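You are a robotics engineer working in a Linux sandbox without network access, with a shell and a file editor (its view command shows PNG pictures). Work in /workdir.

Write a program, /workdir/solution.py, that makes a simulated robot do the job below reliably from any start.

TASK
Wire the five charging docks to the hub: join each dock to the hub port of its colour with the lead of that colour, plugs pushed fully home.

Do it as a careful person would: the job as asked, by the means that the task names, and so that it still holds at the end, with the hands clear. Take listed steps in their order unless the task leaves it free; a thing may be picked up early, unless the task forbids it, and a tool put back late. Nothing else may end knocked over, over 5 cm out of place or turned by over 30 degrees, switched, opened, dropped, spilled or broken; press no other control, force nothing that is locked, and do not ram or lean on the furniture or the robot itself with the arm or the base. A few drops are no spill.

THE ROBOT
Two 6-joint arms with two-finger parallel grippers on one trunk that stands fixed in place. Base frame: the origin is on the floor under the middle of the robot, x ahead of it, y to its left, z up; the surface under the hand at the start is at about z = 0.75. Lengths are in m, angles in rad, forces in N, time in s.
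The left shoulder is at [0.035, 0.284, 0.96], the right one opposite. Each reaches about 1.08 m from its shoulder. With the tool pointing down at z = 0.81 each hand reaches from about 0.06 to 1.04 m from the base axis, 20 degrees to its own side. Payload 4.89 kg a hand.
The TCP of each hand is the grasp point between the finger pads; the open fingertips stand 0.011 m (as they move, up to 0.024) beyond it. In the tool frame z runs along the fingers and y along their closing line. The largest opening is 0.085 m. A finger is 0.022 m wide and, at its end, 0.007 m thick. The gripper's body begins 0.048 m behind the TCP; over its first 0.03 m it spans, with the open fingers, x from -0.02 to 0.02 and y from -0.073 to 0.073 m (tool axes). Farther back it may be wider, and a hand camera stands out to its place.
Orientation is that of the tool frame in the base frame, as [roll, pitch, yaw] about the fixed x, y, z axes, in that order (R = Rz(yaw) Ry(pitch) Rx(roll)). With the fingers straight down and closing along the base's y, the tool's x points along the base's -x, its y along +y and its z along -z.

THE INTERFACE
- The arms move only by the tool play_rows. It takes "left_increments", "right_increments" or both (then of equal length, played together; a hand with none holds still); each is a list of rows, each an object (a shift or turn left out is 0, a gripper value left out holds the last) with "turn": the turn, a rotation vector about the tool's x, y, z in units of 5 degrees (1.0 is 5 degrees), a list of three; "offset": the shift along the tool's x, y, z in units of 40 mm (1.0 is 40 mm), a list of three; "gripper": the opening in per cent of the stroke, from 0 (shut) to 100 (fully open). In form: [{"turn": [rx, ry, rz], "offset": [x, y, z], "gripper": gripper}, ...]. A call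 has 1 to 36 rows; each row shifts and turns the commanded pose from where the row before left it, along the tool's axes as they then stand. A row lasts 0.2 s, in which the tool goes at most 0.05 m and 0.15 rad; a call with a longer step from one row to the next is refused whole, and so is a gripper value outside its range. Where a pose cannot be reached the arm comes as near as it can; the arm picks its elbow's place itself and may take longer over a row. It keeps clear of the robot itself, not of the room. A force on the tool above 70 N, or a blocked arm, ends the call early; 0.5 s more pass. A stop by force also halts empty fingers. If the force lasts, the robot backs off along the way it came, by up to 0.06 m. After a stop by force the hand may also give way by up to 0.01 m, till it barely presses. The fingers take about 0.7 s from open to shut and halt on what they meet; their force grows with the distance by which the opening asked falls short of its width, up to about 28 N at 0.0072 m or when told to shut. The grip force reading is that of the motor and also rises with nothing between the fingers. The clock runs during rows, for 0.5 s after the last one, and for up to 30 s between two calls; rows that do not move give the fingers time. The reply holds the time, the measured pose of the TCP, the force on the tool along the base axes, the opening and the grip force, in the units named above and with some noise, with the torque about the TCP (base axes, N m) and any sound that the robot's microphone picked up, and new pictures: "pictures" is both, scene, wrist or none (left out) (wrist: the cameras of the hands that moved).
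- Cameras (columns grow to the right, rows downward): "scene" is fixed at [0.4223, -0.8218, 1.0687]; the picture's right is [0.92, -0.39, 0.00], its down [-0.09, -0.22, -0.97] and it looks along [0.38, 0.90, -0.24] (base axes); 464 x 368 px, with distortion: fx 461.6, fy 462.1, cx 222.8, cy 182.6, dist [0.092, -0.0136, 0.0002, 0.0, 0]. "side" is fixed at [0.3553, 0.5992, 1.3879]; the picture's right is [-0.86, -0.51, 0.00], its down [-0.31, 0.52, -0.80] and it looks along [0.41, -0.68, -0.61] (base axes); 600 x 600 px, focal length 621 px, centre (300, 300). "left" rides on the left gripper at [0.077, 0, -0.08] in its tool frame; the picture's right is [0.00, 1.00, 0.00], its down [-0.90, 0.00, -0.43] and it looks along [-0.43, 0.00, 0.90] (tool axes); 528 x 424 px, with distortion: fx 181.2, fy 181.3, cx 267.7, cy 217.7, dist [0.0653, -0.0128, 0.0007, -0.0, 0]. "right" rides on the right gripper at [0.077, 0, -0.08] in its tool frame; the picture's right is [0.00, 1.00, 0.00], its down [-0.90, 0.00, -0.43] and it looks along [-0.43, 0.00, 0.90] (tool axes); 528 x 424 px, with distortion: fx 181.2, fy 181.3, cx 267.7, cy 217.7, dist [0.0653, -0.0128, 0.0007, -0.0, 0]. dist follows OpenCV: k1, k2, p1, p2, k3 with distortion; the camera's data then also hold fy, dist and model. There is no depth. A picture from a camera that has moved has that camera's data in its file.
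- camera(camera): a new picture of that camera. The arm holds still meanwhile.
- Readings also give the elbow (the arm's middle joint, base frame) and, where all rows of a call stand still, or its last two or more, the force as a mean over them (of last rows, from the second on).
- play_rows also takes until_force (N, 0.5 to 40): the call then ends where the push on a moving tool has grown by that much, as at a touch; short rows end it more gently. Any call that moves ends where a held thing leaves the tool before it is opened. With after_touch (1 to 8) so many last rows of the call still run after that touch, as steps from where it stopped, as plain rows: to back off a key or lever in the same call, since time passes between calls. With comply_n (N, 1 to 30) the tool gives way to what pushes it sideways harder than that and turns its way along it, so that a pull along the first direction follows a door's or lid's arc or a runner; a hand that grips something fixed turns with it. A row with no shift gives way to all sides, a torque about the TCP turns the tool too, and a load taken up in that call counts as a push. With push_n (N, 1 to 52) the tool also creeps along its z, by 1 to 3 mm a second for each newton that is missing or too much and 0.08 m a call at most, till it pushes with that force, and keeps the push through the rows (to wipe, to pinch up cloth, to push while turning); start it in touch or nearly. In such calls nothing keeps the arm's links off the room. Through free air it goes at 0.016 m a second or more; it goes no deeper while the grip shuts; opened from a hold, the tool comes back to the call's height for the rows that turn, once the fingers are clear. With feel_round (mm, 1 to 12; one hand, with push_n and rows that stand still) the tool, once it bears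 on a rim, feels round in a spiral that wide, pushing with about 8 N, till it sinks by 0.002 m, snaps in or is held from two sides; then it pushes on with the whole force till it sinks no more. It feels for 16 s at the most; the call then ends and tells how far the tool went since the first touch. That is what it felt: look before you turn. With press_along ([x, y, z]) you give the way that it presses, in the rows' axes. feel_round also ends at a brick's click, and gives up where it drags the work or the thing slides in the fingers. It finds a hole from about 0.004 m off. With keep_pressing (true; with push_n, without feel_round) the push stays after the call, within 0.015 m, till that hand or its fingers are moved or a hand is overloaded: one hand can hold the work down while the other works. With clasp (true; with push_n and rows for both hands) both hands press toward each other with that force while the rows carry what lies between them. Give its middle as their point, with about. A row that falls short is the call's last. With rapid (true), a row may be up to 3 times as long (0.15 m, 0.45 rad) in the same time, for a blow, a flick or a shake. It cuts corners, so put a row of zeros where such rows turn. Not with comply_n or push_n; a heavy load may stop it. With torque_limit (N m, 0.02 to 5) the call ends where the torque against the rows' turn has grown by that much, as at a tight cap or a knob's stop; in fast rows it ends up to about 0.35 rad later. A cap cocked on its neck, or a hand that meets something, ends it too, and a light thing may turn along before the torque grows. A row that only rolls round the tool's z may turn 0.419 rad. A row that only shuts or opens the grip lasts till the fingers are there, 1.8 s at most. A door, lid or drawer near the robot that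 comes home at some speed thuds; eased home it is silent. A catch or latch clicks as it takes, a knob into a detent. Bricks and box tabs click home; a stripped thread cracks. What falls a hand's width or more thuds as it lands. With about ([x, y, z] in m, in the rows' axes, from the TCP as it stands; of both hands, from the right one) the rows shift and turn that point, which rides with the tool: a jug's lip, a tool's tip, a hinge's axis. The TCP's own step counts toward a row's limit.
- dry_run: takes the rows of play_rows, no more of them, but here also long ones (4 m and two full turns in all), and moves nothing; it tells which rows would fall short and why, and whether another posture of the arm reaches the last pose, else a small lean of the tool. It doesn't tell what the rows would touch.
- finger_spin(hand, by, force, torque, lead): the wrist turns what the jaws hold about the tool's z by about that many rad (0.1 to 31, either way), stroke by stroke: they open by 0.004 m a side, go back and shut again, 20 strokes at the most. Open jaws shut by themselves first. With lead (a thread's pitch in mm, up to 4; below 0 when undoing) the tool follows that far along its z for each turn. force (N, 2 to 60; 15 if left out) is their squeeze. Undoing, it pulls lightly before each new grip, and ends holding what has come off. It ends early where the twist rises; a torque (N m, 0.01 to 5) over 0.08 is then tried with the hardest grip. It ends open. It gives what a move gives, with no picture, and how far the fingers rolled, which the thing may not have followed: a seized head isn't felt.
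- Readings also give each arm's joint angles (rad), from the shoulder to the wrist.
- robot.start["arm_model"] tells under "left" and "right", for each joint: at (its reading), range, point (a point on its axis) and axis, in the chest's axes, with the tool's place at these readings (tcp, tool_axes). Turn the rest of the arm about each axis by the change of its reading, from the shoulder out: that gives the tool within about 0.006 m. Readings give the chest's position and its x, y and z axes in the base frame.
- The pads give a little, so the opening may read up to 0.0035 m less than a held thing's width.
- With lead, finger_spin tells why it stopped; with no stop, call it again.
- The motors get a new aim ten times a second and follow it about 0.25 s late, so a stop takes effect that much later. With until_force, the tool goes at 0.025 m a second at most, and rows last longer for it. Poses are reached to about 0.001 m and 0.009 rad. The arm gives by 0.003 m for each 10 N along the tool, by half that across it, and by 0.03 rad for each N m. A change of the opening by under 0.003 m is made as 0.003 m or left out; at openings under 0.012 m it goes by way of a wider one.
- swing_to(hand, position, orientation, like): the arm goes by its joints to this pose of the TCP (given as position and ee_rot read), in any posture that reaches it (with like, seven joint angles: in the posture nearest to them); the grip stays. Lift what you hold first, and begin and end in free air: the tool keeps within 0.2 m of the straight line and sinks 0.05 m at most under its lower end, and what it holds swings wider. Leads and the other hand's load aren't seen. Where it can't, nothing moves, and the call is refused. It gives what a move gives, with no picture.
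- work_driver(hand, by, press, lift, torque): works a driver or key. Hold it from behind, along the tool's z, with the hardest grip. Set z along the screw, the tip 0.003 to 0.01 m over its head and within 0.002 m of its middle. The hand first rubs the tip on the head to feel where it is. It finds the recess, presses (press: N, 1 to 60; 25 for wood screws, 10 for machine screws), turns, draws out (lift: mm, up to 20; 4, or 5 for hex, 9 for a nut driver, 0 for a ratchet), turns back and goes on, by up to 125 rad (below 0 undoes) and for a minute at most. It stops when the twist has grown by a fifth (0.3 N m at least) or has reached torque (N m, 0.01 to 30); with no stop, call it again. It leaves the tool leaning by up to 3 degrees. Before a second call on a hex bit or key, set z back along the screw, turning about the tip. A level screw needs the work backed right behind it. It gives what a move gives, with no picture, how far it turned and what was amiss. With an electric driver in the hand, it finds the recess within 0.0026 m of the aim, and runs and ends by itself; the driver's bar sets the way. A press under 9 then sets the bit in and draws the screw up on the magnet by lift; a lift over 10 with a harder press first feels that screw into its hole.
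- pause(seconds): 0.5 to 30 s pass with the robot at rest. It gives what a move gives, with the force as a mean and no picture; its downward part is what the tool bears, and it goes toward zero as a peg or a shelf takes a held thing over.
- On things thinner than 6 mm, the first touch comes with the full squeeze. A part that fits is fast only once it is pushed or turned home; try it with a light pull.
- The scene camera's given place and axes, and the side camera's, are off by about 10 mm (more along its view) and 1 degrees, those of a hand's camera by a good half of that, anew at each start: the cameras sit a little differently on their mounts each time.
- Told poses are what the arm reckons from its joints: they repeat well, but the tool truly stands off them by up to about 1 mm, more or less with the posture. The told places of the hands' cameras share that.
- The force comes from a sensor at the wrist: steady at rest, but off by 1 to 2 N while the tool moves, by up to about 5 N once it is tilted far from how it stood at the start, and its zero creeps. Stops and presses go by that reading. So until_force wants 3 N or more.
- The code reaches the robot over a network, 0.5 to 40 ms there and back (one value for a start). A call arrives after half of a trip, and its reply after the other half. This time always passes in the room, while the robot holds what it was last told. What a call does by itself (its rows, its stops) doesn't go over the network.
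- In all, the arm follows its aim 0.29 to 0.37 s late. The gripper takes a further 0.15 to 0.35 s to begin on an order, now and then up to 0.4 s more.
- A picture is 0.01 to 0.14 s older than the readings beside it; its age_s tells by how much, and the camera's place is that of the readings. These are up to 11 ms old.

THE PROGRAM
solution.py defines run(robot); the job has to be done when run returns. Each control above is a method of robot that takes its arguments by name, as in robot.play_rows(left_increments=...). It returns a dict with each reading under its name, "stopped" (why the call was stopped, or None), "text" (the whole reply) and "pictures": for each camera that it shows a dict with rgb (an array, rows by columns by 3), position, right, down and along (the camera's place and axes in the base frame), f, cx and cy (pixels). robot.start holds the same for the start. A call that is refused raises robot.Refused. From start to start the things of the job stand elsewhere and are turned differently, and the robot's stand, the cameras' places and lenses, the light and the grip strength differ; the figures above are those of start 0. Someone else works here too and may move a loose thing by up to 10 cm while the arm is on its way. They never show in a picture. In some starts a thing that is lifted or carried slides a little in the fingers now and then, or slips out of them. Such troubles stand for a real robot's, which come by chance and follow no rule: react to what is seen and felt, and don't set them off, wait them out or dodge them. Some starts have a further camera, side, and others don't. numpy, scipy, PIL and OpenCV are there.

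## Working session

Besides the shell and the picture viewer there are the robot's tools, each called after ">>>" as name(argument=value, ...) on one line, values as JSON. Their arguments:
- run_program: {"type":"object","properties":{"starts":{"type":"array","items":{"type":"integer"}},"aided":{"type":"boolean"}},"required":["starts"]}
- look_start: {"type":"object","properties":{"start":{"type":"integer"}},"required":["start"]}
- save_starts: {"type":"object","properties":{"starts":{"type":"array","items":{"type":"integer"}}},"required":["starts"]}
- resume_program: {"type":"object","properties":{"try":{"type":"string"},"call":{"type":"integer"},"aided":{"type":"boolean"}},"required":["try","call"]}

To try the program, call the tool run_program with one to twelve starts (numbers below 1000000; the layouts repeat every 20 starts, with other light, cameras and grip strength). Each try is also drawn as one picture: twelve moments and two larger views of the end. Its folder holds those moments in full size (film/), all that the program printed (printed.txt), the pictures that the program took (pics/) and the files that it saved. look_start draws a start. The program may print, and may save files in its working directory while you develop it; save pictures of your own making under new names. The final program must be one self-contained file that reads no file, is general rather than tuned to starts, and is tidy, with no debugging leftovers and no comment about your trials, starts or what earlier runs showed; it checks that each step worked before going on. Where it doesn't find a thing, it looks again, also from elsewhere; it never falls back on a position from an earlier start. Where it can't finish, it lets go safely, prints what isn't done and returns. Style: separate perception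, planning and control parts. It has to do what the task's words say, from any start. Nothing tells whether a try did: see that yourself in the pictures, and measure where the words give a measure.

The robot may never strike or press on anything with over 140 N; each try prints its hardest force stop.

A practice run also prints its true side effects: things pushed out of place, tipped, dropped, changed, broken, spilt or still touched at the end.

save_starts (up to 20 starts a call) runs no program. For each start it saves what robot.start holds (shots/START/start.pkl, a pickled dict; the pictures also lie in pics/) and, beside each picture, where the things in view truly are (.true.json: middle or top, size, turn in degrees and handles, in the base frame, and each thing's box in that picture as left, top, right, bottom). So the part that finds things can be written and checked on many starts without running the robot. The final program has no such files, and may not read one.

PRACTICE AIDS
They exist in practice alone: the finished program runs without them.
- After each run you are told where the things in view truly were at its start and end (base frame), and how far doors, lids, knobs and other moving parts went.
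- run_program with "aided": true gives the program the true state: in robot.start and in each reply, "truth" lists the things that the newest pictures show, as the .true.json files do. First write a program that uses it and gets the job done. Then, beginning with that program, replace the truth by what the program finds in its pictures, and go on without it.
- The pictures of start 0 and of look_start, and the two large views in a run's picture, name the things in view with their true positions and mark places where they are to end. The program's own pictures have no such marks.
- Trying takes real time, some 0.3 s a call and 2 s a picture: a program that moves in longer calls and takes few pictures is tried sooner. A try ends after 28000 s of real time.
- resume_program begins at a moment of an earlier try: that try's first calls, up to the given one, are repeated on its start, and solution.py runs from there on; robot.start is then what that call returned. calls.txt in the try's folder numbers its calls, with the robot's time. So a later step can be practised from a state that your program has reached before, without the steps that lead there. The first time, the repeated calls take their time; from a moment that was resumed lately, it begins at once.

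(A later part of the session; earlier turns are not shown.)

```bash
cd /workdir; cat src/b_perception.py
```

```text
# ======================================================================================
# Perception
# ======================================================================================

class View:
    """One picture of a hand camera: its geometry and its pixels sorted by colour."""

    def __init__(self, picture, mount, fingers_wide):
        self.fingers_wide = fingers_wide
        axes = np.column_stack([picture["right"], picture["down"], picture["along"]])
        self.told = Pose(picture["position"], Rotation.from_matrix(axes).as_matrix())
        self.focal = np.array([picture["f"], picture.get("fy", picture["f"])])
        self.centre = np.array([picture["cx"], picture["cy"]])
        self.distortion = np.array(picture.get("dist", np.zeros(5)), float)
        self.set_mount(mount)

        rgb = picture["rgb"].astype(np.float32)
        sample = rgb[::4, ::4].reshape(-1, 3)
        top = sample.max(axis=1)
        greys = sample[(top > 45) & (top < 235) & (np.ptp(sample, axis=1) < 0.35 * top)]
        if len(greys):
            rgb /= np.median(greys / greys.mean(axis=1, keepdims=True), axis=0)
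        self.value, self.chroma = rgb.max(axis=2), np.ptp(rgb, axis=2)
        hue, saturation, value = cv2.split(
            cv2.cvtColor(cv2.GaussianBlur(rgb, (0, 0), 0.6), cv2.COLOR_RGB2HSV))
        self.hue = np.where(hue > 300, hue - 360, hue)
        vivid = (saturation > 0.40) & (saturation * value > 28)
        self.labels = np.zeros(hue.shape, np.uint8)
        for number, (low, high) in enumerate(HUES.values(), 1):
            self.labels[vivid & (self.hue >= low) & (self.hue < high)] = number
        self.tint = np.clip((saturation * value / np.clip(value, 60, 110) - 0.12) / 0.22, 0, 1)
        self.glints = (saturation < 0.42) & (self.value - self.chroma > 1.2 * np.median(self.value))
        self._covers, self._ridges = {}, {}

    def set_mount(self, mount):
        """Applies the camera's offset from its told place (shift and turn, own axes)."""
        self.pose = self.told @ Pose(mount[:3], Rotation.from_rotvec(mount[3:]).as_matrix())

    def mask(self, colour):
        return self.labels == COLOURS.index(colour) + 1

    def strength(self, colour):
        """The chroma of the pixels of this hue, without the pale blue that bare metal mirrors."""
        low, high = HUES[colour]
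        return self.chroma * ((self.hue >= low - 4) & (self.hue < high + 4) & ~(self.glints & (colour == "blue")))

    def cover(self, colour):
        """How much of each pixel a thing of this colour covers, from 0 to 1."""
        if colour not in self._covers:
            chroma = self.strength(colour)
            inside = cv2.GaussianBlur(chroma * self.mask(colour), (0, 0), 0.8)
            full = np.maximum(cv2.dilate(inside, np.ones((5, 5))), 42)
            self._covers[colour] = np.clip((chroma / full - 0.2) / 0.6, 0, 1)
        return self._covers[colour]

    def ridges(self, colour):
        """Two maps: of the middles of things of this colour (hidden ones count a little), and of their bulk."""
        if colour not in self._ridges:
            low, high = HUES[colour]
            own = self.tint * ((self.hue >= low) & (self.hue < high))
            others = ((self.labels > 0) & (own == 0)).astype(np.float32)
            bulk = cv2.GaussianBlur(own, (0, 0), 3.0)
            self._ridges[colour] = cv2.GaussianBlur(0.75 * own + 0.35 * others, (0, 0), 1.1) + 0.4 * bulk, bulk
        return self._ridges[colour]

    def project(self, points):
        q = self.pose.local(points)
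        depth = np.maximum(q[..., 2], 1e-3)
        x, y = q[..., 0] / depth, q[..., 1] / depth
        r2 = np.minimum(x * x + y * y, 4.5)
        k1, k2, p1, p2, k3 = self.distortion
        k = 1 + r2 * (k1 + r2 * (k2 + r2 * k3))
        return np.stack([x * k + 2 * p1 * x * y + p2 * (r2 + 2 * x * x),
                         y * k + p1 * (r2 + 2 * y * y) + 2 * p2 * x * y], -1) * self.focal + self.centre

    def hit(self, pixel, origin, normal):
        """Where the ray through a pixel meets a plane."""
        matrix = np.array([[self.focal[0], 0, self.centre[0]], [0, self.focal[1], self.centre[1]], [0, 0, 1]])
        x, y = cv2.undistortPoints(np.array([[pixel]], float), matrix, self.distortion).ravel()
        ray = self.pose.R @ [x, y, 1.0]
        return self.pose.p + ray * ((origin - self.pose.p) @ normal) / (ray @ normal)

    def scale(self, point):
        """Pixels per metre at a point."""
        step = self.pose.R[:, 0] * 1e-3
        return 1e3 * np.linalg.norm(self.project(point + step) - self.project(point))

    def in_frame(self, pixels):
        rows, columns = self.labels.shape
        return ((pixels[..., 0] >= 1) & (pixels[..., 0] < columns - 2)
                & (pixels[..., 1] >= 1) & (pixels[..., 1] < rows - 2))

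    def unhidden(self, pixels):
        """Whether pixels lie in the frame and clear of the hand's own fingers."""
        x, y = np.moveaxis((pixels - self.centre) / self.focal, -1, 0)
        between = self.fingers_wide & (np.abs(x) < 0.22) & (y < 0.65)
        return self.in_frame(pixels) & ((y < np.clip(0.55 * np.abs(x) - 0.2, 0.12, 0.5)) | between)

    @staticmethod
    def sample(image, pixels):
        columns = np.clip(np.rint(pixels[..., 0]), 0, image.shape[1] - 1).astype(int)
        rows = np.clip(np.rint(pixels[..., 1]), 0, image.shape[0] - 1).astype(int)
        return image[rows, columns]


# ---- ports ---------------------------------------------------------------------------

@dataclass
class Sighting:
    """A port's slot in one picture."""
    view: View
    key: tuple          # colour and kind of plug that it takes
    pixel: np.ndarray


def find_slots(view):
    """Finds coloured plates with a dark slot; they are the hub's if what surrounds them is dark."""
    sightings = []
    for colour in COLOURS:
        blobs, _ = ndimage.label(view.mask(colour))
        for number, box in enumerate(ndimage.find_objects(blobs), 1):
            if any(s.start < 1 or s.stop >= n for s, n in zip(box, blobs.shape)):
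                continue
            box = tuple(slice(max(s.start - 5, 0), s.stop + 5) for s in box)
            blob = blobs[box] == number
            plate = ndimage.binary_fill_holes(blob)
            if plate.sum() < 110 or blob.sum() < 0.72 * plate.sum():
                continue
            outline = np.argwhere(plate).astype(np.int32)
            if plate.sum() < 0.88 * cv2.contourArea(cv2.convexHull(outline)):
                continue
            fading = 1 - view.chroma[box] / np.median(view.chroma[box][blob])
            spots, count = ndimage.label((fading > 0.4) & ndimage.binary_erosion(plate, iterations=2))
            if not count:
                continue
            spot = spots == 1 + np.argmax(np.bincount(spots.ravel())[1:])
            bright = np.median(view.value[box][blob])
            if spot.sum() < 5 or view.value[box][spot].min() > 0.8 * bright:
                continue
            near = ndimage.binary_dilation(spot, iterations=2) & plate
            middle = np.array(ndimage.center_of_mass(np.clip((fading - 0.15) / 0.6, 0, 1) * near))
            if np.linalg.norm(middle - outline.mean(axis=0)) > 0.14 * np.sqrt(plate.sum()):
                continue
            around = ndimage.binary_dilation(plate, iterations=3) & ~ndimage.binary_dilation(plate)
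            grey = (view.value[box] - view.chroma[box])[around]
            kind = "small" if np.median(grey) > 0.5 * bright else "wide"
            sightings.append(Sighting(view, (colour, kind), middle[::-1] + [box[1].start, box[0].start]))
    return sightings


def row_frame(points):
    """The frame of the row of ports: on the table under their line, x into the faces."""
    points = np.array(points)
    across = np.linalg.svd(points[:, :2] - points[:, :2].mean(axis=0))[2][0]
    across = across * np.sign(across[1])
    return Pose(points.mean(axis=0) - [0, 0, SLOT_HEIGHT], turn(yaw=np.arctan2(-across[0], across[1])))


def find_row(views):
    """The row's rough frame and its ports' rough places from distant views, or None."""
    level = np.array([0, 0, ROUGH_TABLE_HEIGHT + SLOT_HEIGHT])
    points = np.array([s.view.hit(s.pixel, level, np.array([0, 0, 1.0]))
                       for view in views for s in find_slots(view)]).reshape(-1, 3)
    best = points[:0]
    for a in points:
        for b in points[np.linalg.norm(points - a, axis=1) > 0.15]:
            on_line = points[np.abs(row_frame([a, b]).local(points)[:, 0]) < 0.02]
            best = max(best, on_line, key=len)
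    return (row_frame(best), best) if len(best) >= 5 else None


def calibrate(sightings, row):
    """Solves for one camera's mount and the ports' places together; None if they do not agree."""
    guesses = {}
    for s in sightings:
        point = s.view.hit(s.pixel, row.p, row.R[:, 0])
        if abs(row.local(point)[2] - SLOT_HEIGHT) < 0.035:
            guesses.setdefault(s.key, []).append((s, point))
    keys, used, start = list(guesses), [], []
    for key in keys:
        middle = sorted((point for _, point in guesses[key]), key=lambda p: p[1])[len(guesses[key]) // 2]
        used += [s for s, point in guesses[key] if np.linalg.norm(point - middle) < 0.04]
        start.append(middle)
    if len(keys) < 3 or len(used) < 14:
        return None
    views = {s.view for s in used}

    def residuals(x):
        for view in views:
            view.set_mount(x[:6])
        points = x[6:].reshape(-1, 3)
        off_line = row_frame(points).local(points)[:, [0, 2]] - [0, SLOT_HEIGHT]
        return np.concatenate([s.view.project(points[keys.index(s.key)]) - s.pixel for s in used]
                              + [off_line.ravel() * 400, x[:6] * 20])

    fit = least_squares(residuals, np.concatenate([np.zeros(6)] + start),
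                        loss="soft_l1", f_scale=0.3, x_scale=0.01)
    errors = np.linalg.norm(residuals(fit.x)[:2 * len(used)].reshape(-1, 2), axis=1)
    if np.median(errors) > 0.6:
        return None
    agreeing = [s.key for s, error in zip(used, errors) if error < 1.0]
    ports = {key: point for key, point in zip(keys, fit.x[6:].reshape(-1, 3)) if agreeing.count(key) >= 2}
    return fit.x[:6], ports


# ---- plugs ---------------------------------------------------------------------------

@dataclass
class Plug:
    colour: str
    kind: str
    pose: Pose
    width: float
    misfit: float       # root mean square difference between the model's outline and the pictures
    in_port: bool = False

    @property
    def key(self):
        return self.colour, self.kind

    @property
    def on_side(self):
        return abs(np.sin(self.pose.roll)) > 0.75

    @property
    def span(self):
        """What fingers that come from above close on."""
        return BODY_HEIGHT if self.on_side else BODY_WIDTH[self.kind]


BOX_CORNERS = grid([-1.0, 1.0], [-1.0, 1.0], [-1.0, 1.0])
GOOD_FIT = 0.21


def body_corners(pose, width):
    """The corners of the box that, grown by the rounding, is the plug's body."""
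    half = np.array([BODY_LENGTH, width, BODY_HEIGHT]) / 2 - BODY_ROUNDING
    return pose.apply(BOX_CORNERS * half - [BODY_LENGTH / 2, 0, 0])


def outside_hull(corners, pixels):
    """How far pixels lie outside the convex hull of some picture points."""
    hull = corners[cv2.convexHull(corners.astype(np.float32), returnPoints=False)[:, 0]]
    edges = np.roll(hull, -1, axis=0) - hull
    normals = edges[:, ::-1] * [1, -1] / (np.linalg.norm(edges, axis=1, keepdims=True) + 1e-9)
    return (pixels @ normals.T - (hull * normals).sum(axis=1)).max(axis=1)


def outside_plug(view, pose, width, scale, pixels):
    """How far pixels lie outside the outline of a plug's body, sleeve and first piece of cord."""
    axis = np.outer([-BODY_LENGTH, -SLEEVE_END, -SLEEVE_END - 0.015], [1, 0, 0])
    points = view.project(np.vstack([body_corners(pose, width), pose.apply(axis)]))
    distance = outside_hull(points[:8], pixels) - BODY_ROUNDING * scale
    for a, b, (first, last) in ((points[8], points[9], SLEEVE_RADII),
                                (points[9], points[10], (CORD_RADIUS, CORD_RADIUS))):
        share = np.clip((pixels - a) @ (b - a) / ((b - a) @ (b - a) + 1e-9), 0, 1)
        off_axis = np.linalg.norm(pixels - a - share[:, None] * (b - a), axis=1)
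        distance = np.minimum(distance, off_axis - (first + (last - first) * share) * scale)
    return distance


def pixels_on_plug(view, colour, pose, width, margin, usable):
    """The pixels on and around a plug that tell about its outline, with their cover."""
    middle = pose.apply([-0.018, 0, 0])
    scale = view.scale(middle)
    span = np.arange(-int(0.032 * scale) - margin, int(0.032 * scale) + margin + 1)
    pixels = grid(span, span) + np.rint(view.project(middle))
    pixels = pixels[outside_plug(view, pose, width, scale, pixels) < margin]
    cord = view.project(pose.apply([-SLEEVE_END - 0.015, 0, 0]))
    others = ndimage.binary_dilation((view.labels > 0) & ~view.mask(colour))
    keep = (usable(view, pixels) & ~view.sample(others, pixels)
            & (np.linalg.norm(pixels - cord, axis=1) > 0.008 * scale + margin / 2))
    return view, scale, pixels[keep], view.sample(view.cover(colour), pixels[keep])


def fit_plug(views, colour, pose, width, doubt, usable=View.unhidden):
    """Fits the plug's model to pictures and returns its pose, width and misfit.

    doubt tells how far the given values may be off: x, y, z of the body's middle, roll, pitch,
    yaw (all in the plug's axes) and the width.
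    """
    doubt = np.array(doubt, float)
    unit = np.minimum(doubt, [1e-3, 1e-3, 1e-3, 0.05, 0.05, 0.05, 1e-3])
    middle = pose.slid(x=-BODY_LENGTH / 2)

    def decode(x):
        change = x * unit
        moved = middle @ Pose(change[:3], Rotation.from_rotvec(change[3:6]).as_matrix())
        return moved.slid(x=BODY_LENGTH / 2), width + change[6]

    def differences(x, patches, softness):
        trial, trial_width = decode(x)
        return np.concatenate([
            np.clip(0.5 - outside_plug(view, trial, trial_width, scale, pixels) / softness, 0, 1) - cover
            for view, scale, pixels, cover in patches])

    def residuals(x, patches, softness):
        return np.concatenate([differences(x, patches, softness), 0.6 * x * unit / doubt])

    x = np.zeros(7)
    for margin in (6, 3):
        patches = [pixels_on_plug(view, colour, *decode(x), margin, usable) for view in views]
        patches = [patch for patch in patches if len(patch[2]) > 60]
        if not patches:
            return pose, width, np.inf
        softness = max(1.6, margin * 0.55)
        x = least_squares(residuals, x, args=(patches, softness), max_nfev=12, xtol=1e-2, ftol=1e-3).x
    return *decode(x), float(np.sqrt(np.mean(differences(x, patches, softness) ** 2)))


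def body_ends(view, colour, pose, width):
    """The picture rows of the front and the rear edge of a plug that is held between the fingers."""
    chroma = view.strength(colour) * (view.tint > 0)
    middle = view.project(pose.apply([-BODY_LENGTH / 2, 0, 0]))
    half = view.scale(pose.apply([-BODY_LENGTH, 0, 0])) * (width / 2 - 0.0008)
    steps, ends = np.arange(0, 30, 0.1), []
    for way, columns in ((1, [-2, 0, 2]), (-1, [-half, half])):
        rows, across = np.meshgrid(middle[1] + way * steps, middle[0] + np.array(columns))
        profile = ndimage.map_coordinates(chroma, [rows, across], order=1).mean(axis=0)
        before = ndimage.maximum_filter1d(profile, 41, origin=20, mode="nearest")
        edge = np.argmax(profile < 0.5 * before)
        ends.append(middle[1] + way * steps[edge])
    return np.array(ends)


def fit_seated_plug(views, key, port):
    """The pose of the plug that sticks in a port, or None if there is none."""
    plate = port.apply(np.insert(grid([-1, 1], [-1, 1]) * PLATE_HALF, 0, 0, axis=1))

    def off_plate(view, pixels):
        return view.unhidden(pixels) & (outside_hull(view.project(plate), pixels) > 2)

    fits = []
    for yaw in (0.0, 0.25, -0.25):
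        guess = (port @ Pose([0.003, 0, 0], turn(yaw))).slid(x=-0.004)
        fits.append(fit_plug(views, key[0], guess, BODY_WIDTH[key[1]],
                             (0.005, 0.001, 0.0002, 0.01, 0.01, 0.05, 1e-5), off_plate))
        if fits[0][2] < 0.18:
            break
    pose, _, misfit = min(fits, key=lambda fit: fit[2])
    ahead, beside, _ = port.local(pose.p)
    return pose if misfit < 0.28 and -TIP_LENGTH[key[1]] < ahead < 0.003 and abs(beside) < 0.004 else None


# ---- leads ---------------------------------------------------------------------------

SPACING = 0.005         # of the points along a traced cord
PLUG_BULK = 0.15        # by so much a plug's body stands out in the map of bulk
EITHER_WIDTH = 0.0148   # between the widths of the two kinds of plug
FAR_AWAY = np.full((1, 3), 9.0)


def plug_axis(pose):
    """Points from the front of a plug's body to the end of its sleeve."""
    return pose.apply(np.outer(np.arange(0, -SLEEVE_END, -SPACING), [1, 0, 0]))


def find_cord(view, colour, pose):
    """How far beside a pose, along its y, a piece of cord runs in a picture; None if there is none."""
    offsets = np.arange(-0.008, 0.0081, 0.0005)
    pixels = view.project(pose.apply(grid(np.linspace(-0.008, 0.008, 9), offsets, [0])))
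    ridge = ndimage.map_coordinates(view.ridges(colour)[0], pixels.T[::-1], order=1).reshape(9, -1).mean(axis=0)
    top = ridge > 0.9 * ridge.max()
    return float(offsets[top].mean()) if ridge.max() > 0.6 and not (top[0] or top[-1]) else None


def splices(first, second):
    """The lines of a lead's length that two pieces of its cord make when joined across a gap."""
    for a in (first, first[::-1]):
        for b in (second, second[::-1]):
            gaps = np.linalg.norm(a[:, None] - b, axis=-1)
            excess = np.add.outer(np.arange(len(a)), np.arange(len(b))) * SPACING + gaps - LEAD_LENGTH
            i, j = np.unravel_index(np.argmin(gaps + 0.5 * np.abs(excess - 0.005)), gaps.shape)
            doubled = np.mean(gaps[:i + 1, :j + 1].min(axis=0) < 0.005)
            if gaps[i, j] < 0.1 and excess[i, j] > -0.05 and doubled < 0.5:
                yield np.vstack([a[:i], np.linspace(a[i], b[j], round(gaps[i, j] / SPACING) + 1), b[:j][::-1]])


@dataclass
class Lead:
    """A lead's centre line from the front of its wide plug to the front of its small one."""
    colour: str
    points: np.ndarray
    plugs: dict         # by kind; None for an end that was not seen
    pieces: list = ()   # all that was traced of it

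    def from_end(self, kind):
        return self.points if kind == "wide" else self.points[::-1]

    @property
    def anchored(self):
        """The kinds of its plugs that are in their ports."""
        return [kind for kind, plug in self.plugs.items() if plug is not None and plug.in_port]

    @property
    def whole(self):
        fitted = all(plug is not None and plug.misfit < np.inf for plug in self.plugs.values())
        length = len(self.points) * SPACING
        return None not in self.plugs.values() and length > LEAD_LENGTH - (0.06 if fitted else 0.025)


@dataclass
class Crossing:
    lower: str          # colours
    upper: str
    point: np.ndarray


class Bench:
    """The table in front of the ports as several views show it: the leads and how they cross."""

    # The ways a cord may go on: a swing and a bend for each step, both sideways and upward.
    FAN = np.radians(grid(*[np.arange(-2, 3) * angle for angle in (8, 7, 6, 6)]))

    def __init__(self, views, row, ports, seated):
        self.views, self.row, self.ports = views, row, ports
        self.occupied = seated | {key for key, port in ports.items()
                                  if self._support(key[0], plug_axis(port)[3:]).min() > 0.5}
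        leads = (self._find_lead(colour) for colour in COLOURS)
        self.leads = {lead.colour: lead for lead in leads if lead is not None}
        self.crossings = [crossing for a, b in combinations(self.leads.values(), 2)
                          for crossing in self._cross(a, b)]

    def _support(self, colour, points, layer=0):
        """How well the views agree that there is something of this colour at these points."""
        total, weight = np.zeros((2, *points.shape[:-1]))
        probes = points.reshape(-1, 3)[::23]
        for view in self.views:
            if view.unhidden(view.project(probes)).any():
                pixels = view.project(points)
                visible = view.unhidden(pixels)
                total += visible * np.log1p(ndimage.map_coordinates(
                    view.ridges(colour)[layer], [pixels[..., 1], pixels[..., 0]], order=1, mode="nearest") / 0.15)
                weight += visible
        x, _, z = np.moveaxis(self.row.local(points), -1, 0)
        likely = (np.abs(z + 0.005) < 0.02) | ((x > -0.07) & (np.abs(z - SLOT_HEIGHT) < 0.008))
        trust = np.where(weight > 1, 1.0, 0.9 * likely)         # one view alone tells no height
        return 0.15 * np.expm1(total / np.maximum(weight, 1)) * trust

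    def _follow(self, colour, points, heading):
        """Carries a traced line on, looking 3 cm ahead at each step, until the cord ends."""
        points, ahead = list(points), np.arange(6)
        yaws, rises = (self.FAN[:, [i]] + self.FAN[:, [i + 2]] * ahead for i in (0, 1))
        fan = np.stack([np.cos(yaws) * np.cos(rises), np.sin(yaws) * np.cos(rises), np.sin(rises)], -1)
        stiffness = self.FAN ** 2 @ [0.2, 0.3, 0.4, 0.6]
        for _ in range(round(LEAD_LENGTH / SPACING) + 4):
            steps = fan @ pointing(heading).T
            arcs = points[-1] + SPACING * np.cumsum(steps, axis=1)
            support = self._support(colour, arcs)
            height = np.abs(arcs[..., 2] - self.row.p[2] - CORD_RADIUS).mean(axis=1)
            best = np.argmax(np.average(support, axis=1, weights=9 - ahead) - stiffness - 0.6 * height)
            if np.sort(support[best])[-2] < 0.42 or self.row.local(arcs[best, 0])[0] > 0.004:
                break
            points.append(arcs[best, 0])
            heading = steps[best, :2].sum(axis=0)
            if len(points) > 14 and np.dot(heading, points[-5] - points[-9]) < 0:
                break                       # sharper than a cord bends: the line has turned round in a plug
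            if len(points) > 4 and points[-1][2] - points[-4][2] > 0.011:
                return np.array(points[:-3])    # the line has left the cord along the cameras' rays
        return np.array(points)

    def _seeds(self, colour):
        """Points with headings at which the views agree on a straight piece of cord, best first."""
        for height, slopes in ((0.003, [0]), (0.012, [-10, 0, 10]), (0.024, [-10, 0, 10])):
            headings = np.array([turn(*angles)[:, 0] for angles in np.radians(grid(np.arange(0, 180, 6), slopes))])
            lines = np.arange(-0.03, 0.031, 0.0075)[:, None] * headings[:, None]
            cells = self.row.apply(grid(np.arange(-0.32, -0.04, 0.002), np.arange(-0.6, 0.6, 0.002), [height]))
            cells = cells[np.argsort(-self._support(colour, cells))[:1500:5]]
            scores = self._support(colour, cells[:, None, None] + lines).min(axis=-1)
            while scores.max() > 0.5:
                cell, way = np.unravel_index(scores.argmax(), scores.shape)
                yield cells[cell], headings[way]
                scores[np.linalg.norm(cells - cells[cell], axis=1) < 0.08] = 0

    def _traces(self, colour):
        """Pieces of a lead, traced from its ports and then from seeds that lie on no earlier piece."""
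        pieces = [FAR_AWAY]
        for kind in KINDS:
            port = self.ports[colour, kind]
            if (colour, kind) in self.occupied:
                pieces.append(self._follow(colour, plug_axis(port), -port.R[:, 0]))
                yield pieces[-1]
        for point, heading in self._seeds(colour):
            if len(pieces) < 7 and np.linalg.norm(np.vstack(pieces) - point, axis=1).min() > 0.012:
                pieces.append(self._follow(colour, self._follow(colour, [point], heading)[::-1], -heading))
                yield pieces[-1]

    def _trim(self, colour, points):
        """Cuts a traced line down to the lead; tells how bulky its two ends are, as plugs should be."""
        bulk = self._support(colour, points, layer=1)
        bulk = ndimage.uniform_filter1d(bulk - np.median(bulk), 5, mode="constant")
        full, count = round(LEAD_LENGTH / SPACING), len(points)
        if count >= full - 3:
            spans = [(first, first + length) for length in range(full - 3, full + 3)
                     for first in range(count - length + 1)]
            first, last = max(spans, key=lambda span: bulk[span[0] + 2] + bulk[span[1] - 3])
        else:
            reach = min(20, count // 3)
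            first = max(np.argmax(bulk[:reach + 1]) - 2, 0) if bulk[:reach + 1].max() > PLUG_BULK else 0
            last = count - max(np.argmax(bulk[:-reach - 2:-1]) - 2, 0) * (bulk[-reach - 1:].max() > PLUG_BULK)
        return points[first:last], bulk[[min(first + 2, count - 1), max(last - 3, 0)]]

    def _fit(self, colour, pose):
        """Fits a plug in the nearest views, lying flat or else on its side."""
        views = [view for view in self.views if view.unhidden(view.project(pose.p))]
        views = sorted(views, key=lambda view: np.linalg.norm(view.pose.p - pose.p))[:4]
        doubt = 0.02, 0.02, 0.004, 0.25, 0.2, 0.5, 0.002
        fits = [fit_plug(views, colour, pose, EITHER_WIDTH, doubt)]
        if fits[0][2] > 0.13 or fits[0][1] < 0.012:
            upright = pose.raised(0.003) @ Pose([0, 0, 0], turn(roll=np.pi / 2))
            fits.append(fit_plug(views, colour, upright, EITHER_WIDTH, doubt))
        fitted, width, misfit = min(fits, key=lambda fit: fit[2])
        if misfit > GOOD_FIT or not 0.0115 < width < 0.0185:
            return Plug(colour, None, pose, EITHER_WIDTH, np.inf)
        return Plug(colour, None, fitted, width, misfit)

    def _plug_at(self, colour, points, likely):
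        """The plug at the start of a line, or None; its kind is still open unless it is in a port."""
        for kind in KINDS:
            port = self.ports[colour, kind]
            near = 0.03 if (colour, kind) in self.occupied else 0.017
            if np.linalg.norm(points[:7] - port.slid(x=-0.018).p, axis=1).min() < near:
                return Plug(colour, kind, port, BODY_WIDTH[kind], 0.0, in_port=True)
        if not likely:
            return None
        heading = points[3] - points[9]
        pose = Pose(points[5], turn(np.arctan2(heading[1], heading[0]))).slid(x=BODY_LENGTH)
        pose.p[2] = max(points[2:6, 2].mean(), self.row.p[2] + BODY_HEIGHT / 2)
        return self._fit(colour, pose)

    def _lead_along(self, colour, line):
        """The lead that a traced line stands for, and how flawed it is."""
        points, bulks = self._trim(colour, line)
        missing = max(LEAD_LENGTH - 0.02 - len(points) * SPACING, 0)
        plugs = [self._plug_at(colour, end, bulk > PLUG_BULK or not missing)
                 for end, bulk in zip((points, points[::-1]), bulks)]
        if all(plug is not None and plug.misfit < np.inf for plug in plugs):
            if np.linalg.norm(plugs[0].pose.p - plugs[1].pose.p) < 0.005:
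                plugs[1] = None
        wideness = [0.0 if plug is None else (plug.width - EITHER_WIDTH) * (1 + 10 * plug.in_port) for plug in plugs]
        if wideness[0] < wideness[1]:
            points, plugs = points[::-1], plugs[::-1]
        lead = Lead(colour, points, {kind: plug and replace(plug, kind=kind) for plug, kind in zip(plugs, KINDS)})
        unfit = sum(plug is None or plug.misfit > GOOD_FIT for plug in plugs)
        astray = sum((colour, kind) in self.occupied and kind not in lead.anchored for kind in KINDS)
        return lead, missing + 0.08 * (unfit + astray) + 0.3 * np.maximum(PLUG_BULK - bulks, 0).sum() * bool(unfit)

    def _find_lead(self, colour):
        pieces, best, least = [], None, np.inf
        for piece in self._traces(colour):
            lines = [piece] + [line for other in pieces for line in splices(other, piece)]
            pieces.append(piece)
            for rank, line in enumerate(line for line in lines if len(line) > 20):
                lead, flaw = self._lead_along(colour, line)
                if flaw + 0.005 * rank < least:
                    best, least = lead, flaw + 0.005 * rank
            if least < 0.02:
                break
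        return best and replace(best, pieces=pieces)

    def _hidden_by(self, points, colour):
        """In how many pixels the views show another colour along a piece of a cord."""
        fine = ndimage.zoom(points, (5, 1), order=1)
        pixels = [view.project(fine) for view in self.views]
        return sum(np.sum(view.unhidden(p) & view.sample(view.mask(colour), p)) for view, p in zip(self.views, pixels))

    def _cross(self, a, b):
        """The places where two leads lie on each other; the one that is hidden there is the lower."""
        gaps = np.linalg.norm(a.points[:, None, :2] - b.points[None, :, :2], axis=-1)
        patches, _ = ndimage.label(gaps < 0.0045, np.ones((3, 3)))
        for rows, columns in ndimage.find_objects(patches):
            on_a, on_b = (lead.points[max(span.start - 3, 0):span.stop + 3] for lead, span in ((a, rows), (b, columns)))
            rise = a.points[rows, 2].mean() - b.points[columns, 2].mean()
            hidden = self._hidden_by(on_a, b.colour), self._hidden_by(on_b, a.colour)
            a_on_top = rise / 0.012 + (hidden[1] - hidden[0]) / (sum(hidden) + 2) > 0
            yield Crossing(*((b.colour, a.colour) if a_on_top else (a.colour, b.colour)), a.points[rows].mean(axis=0))
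```

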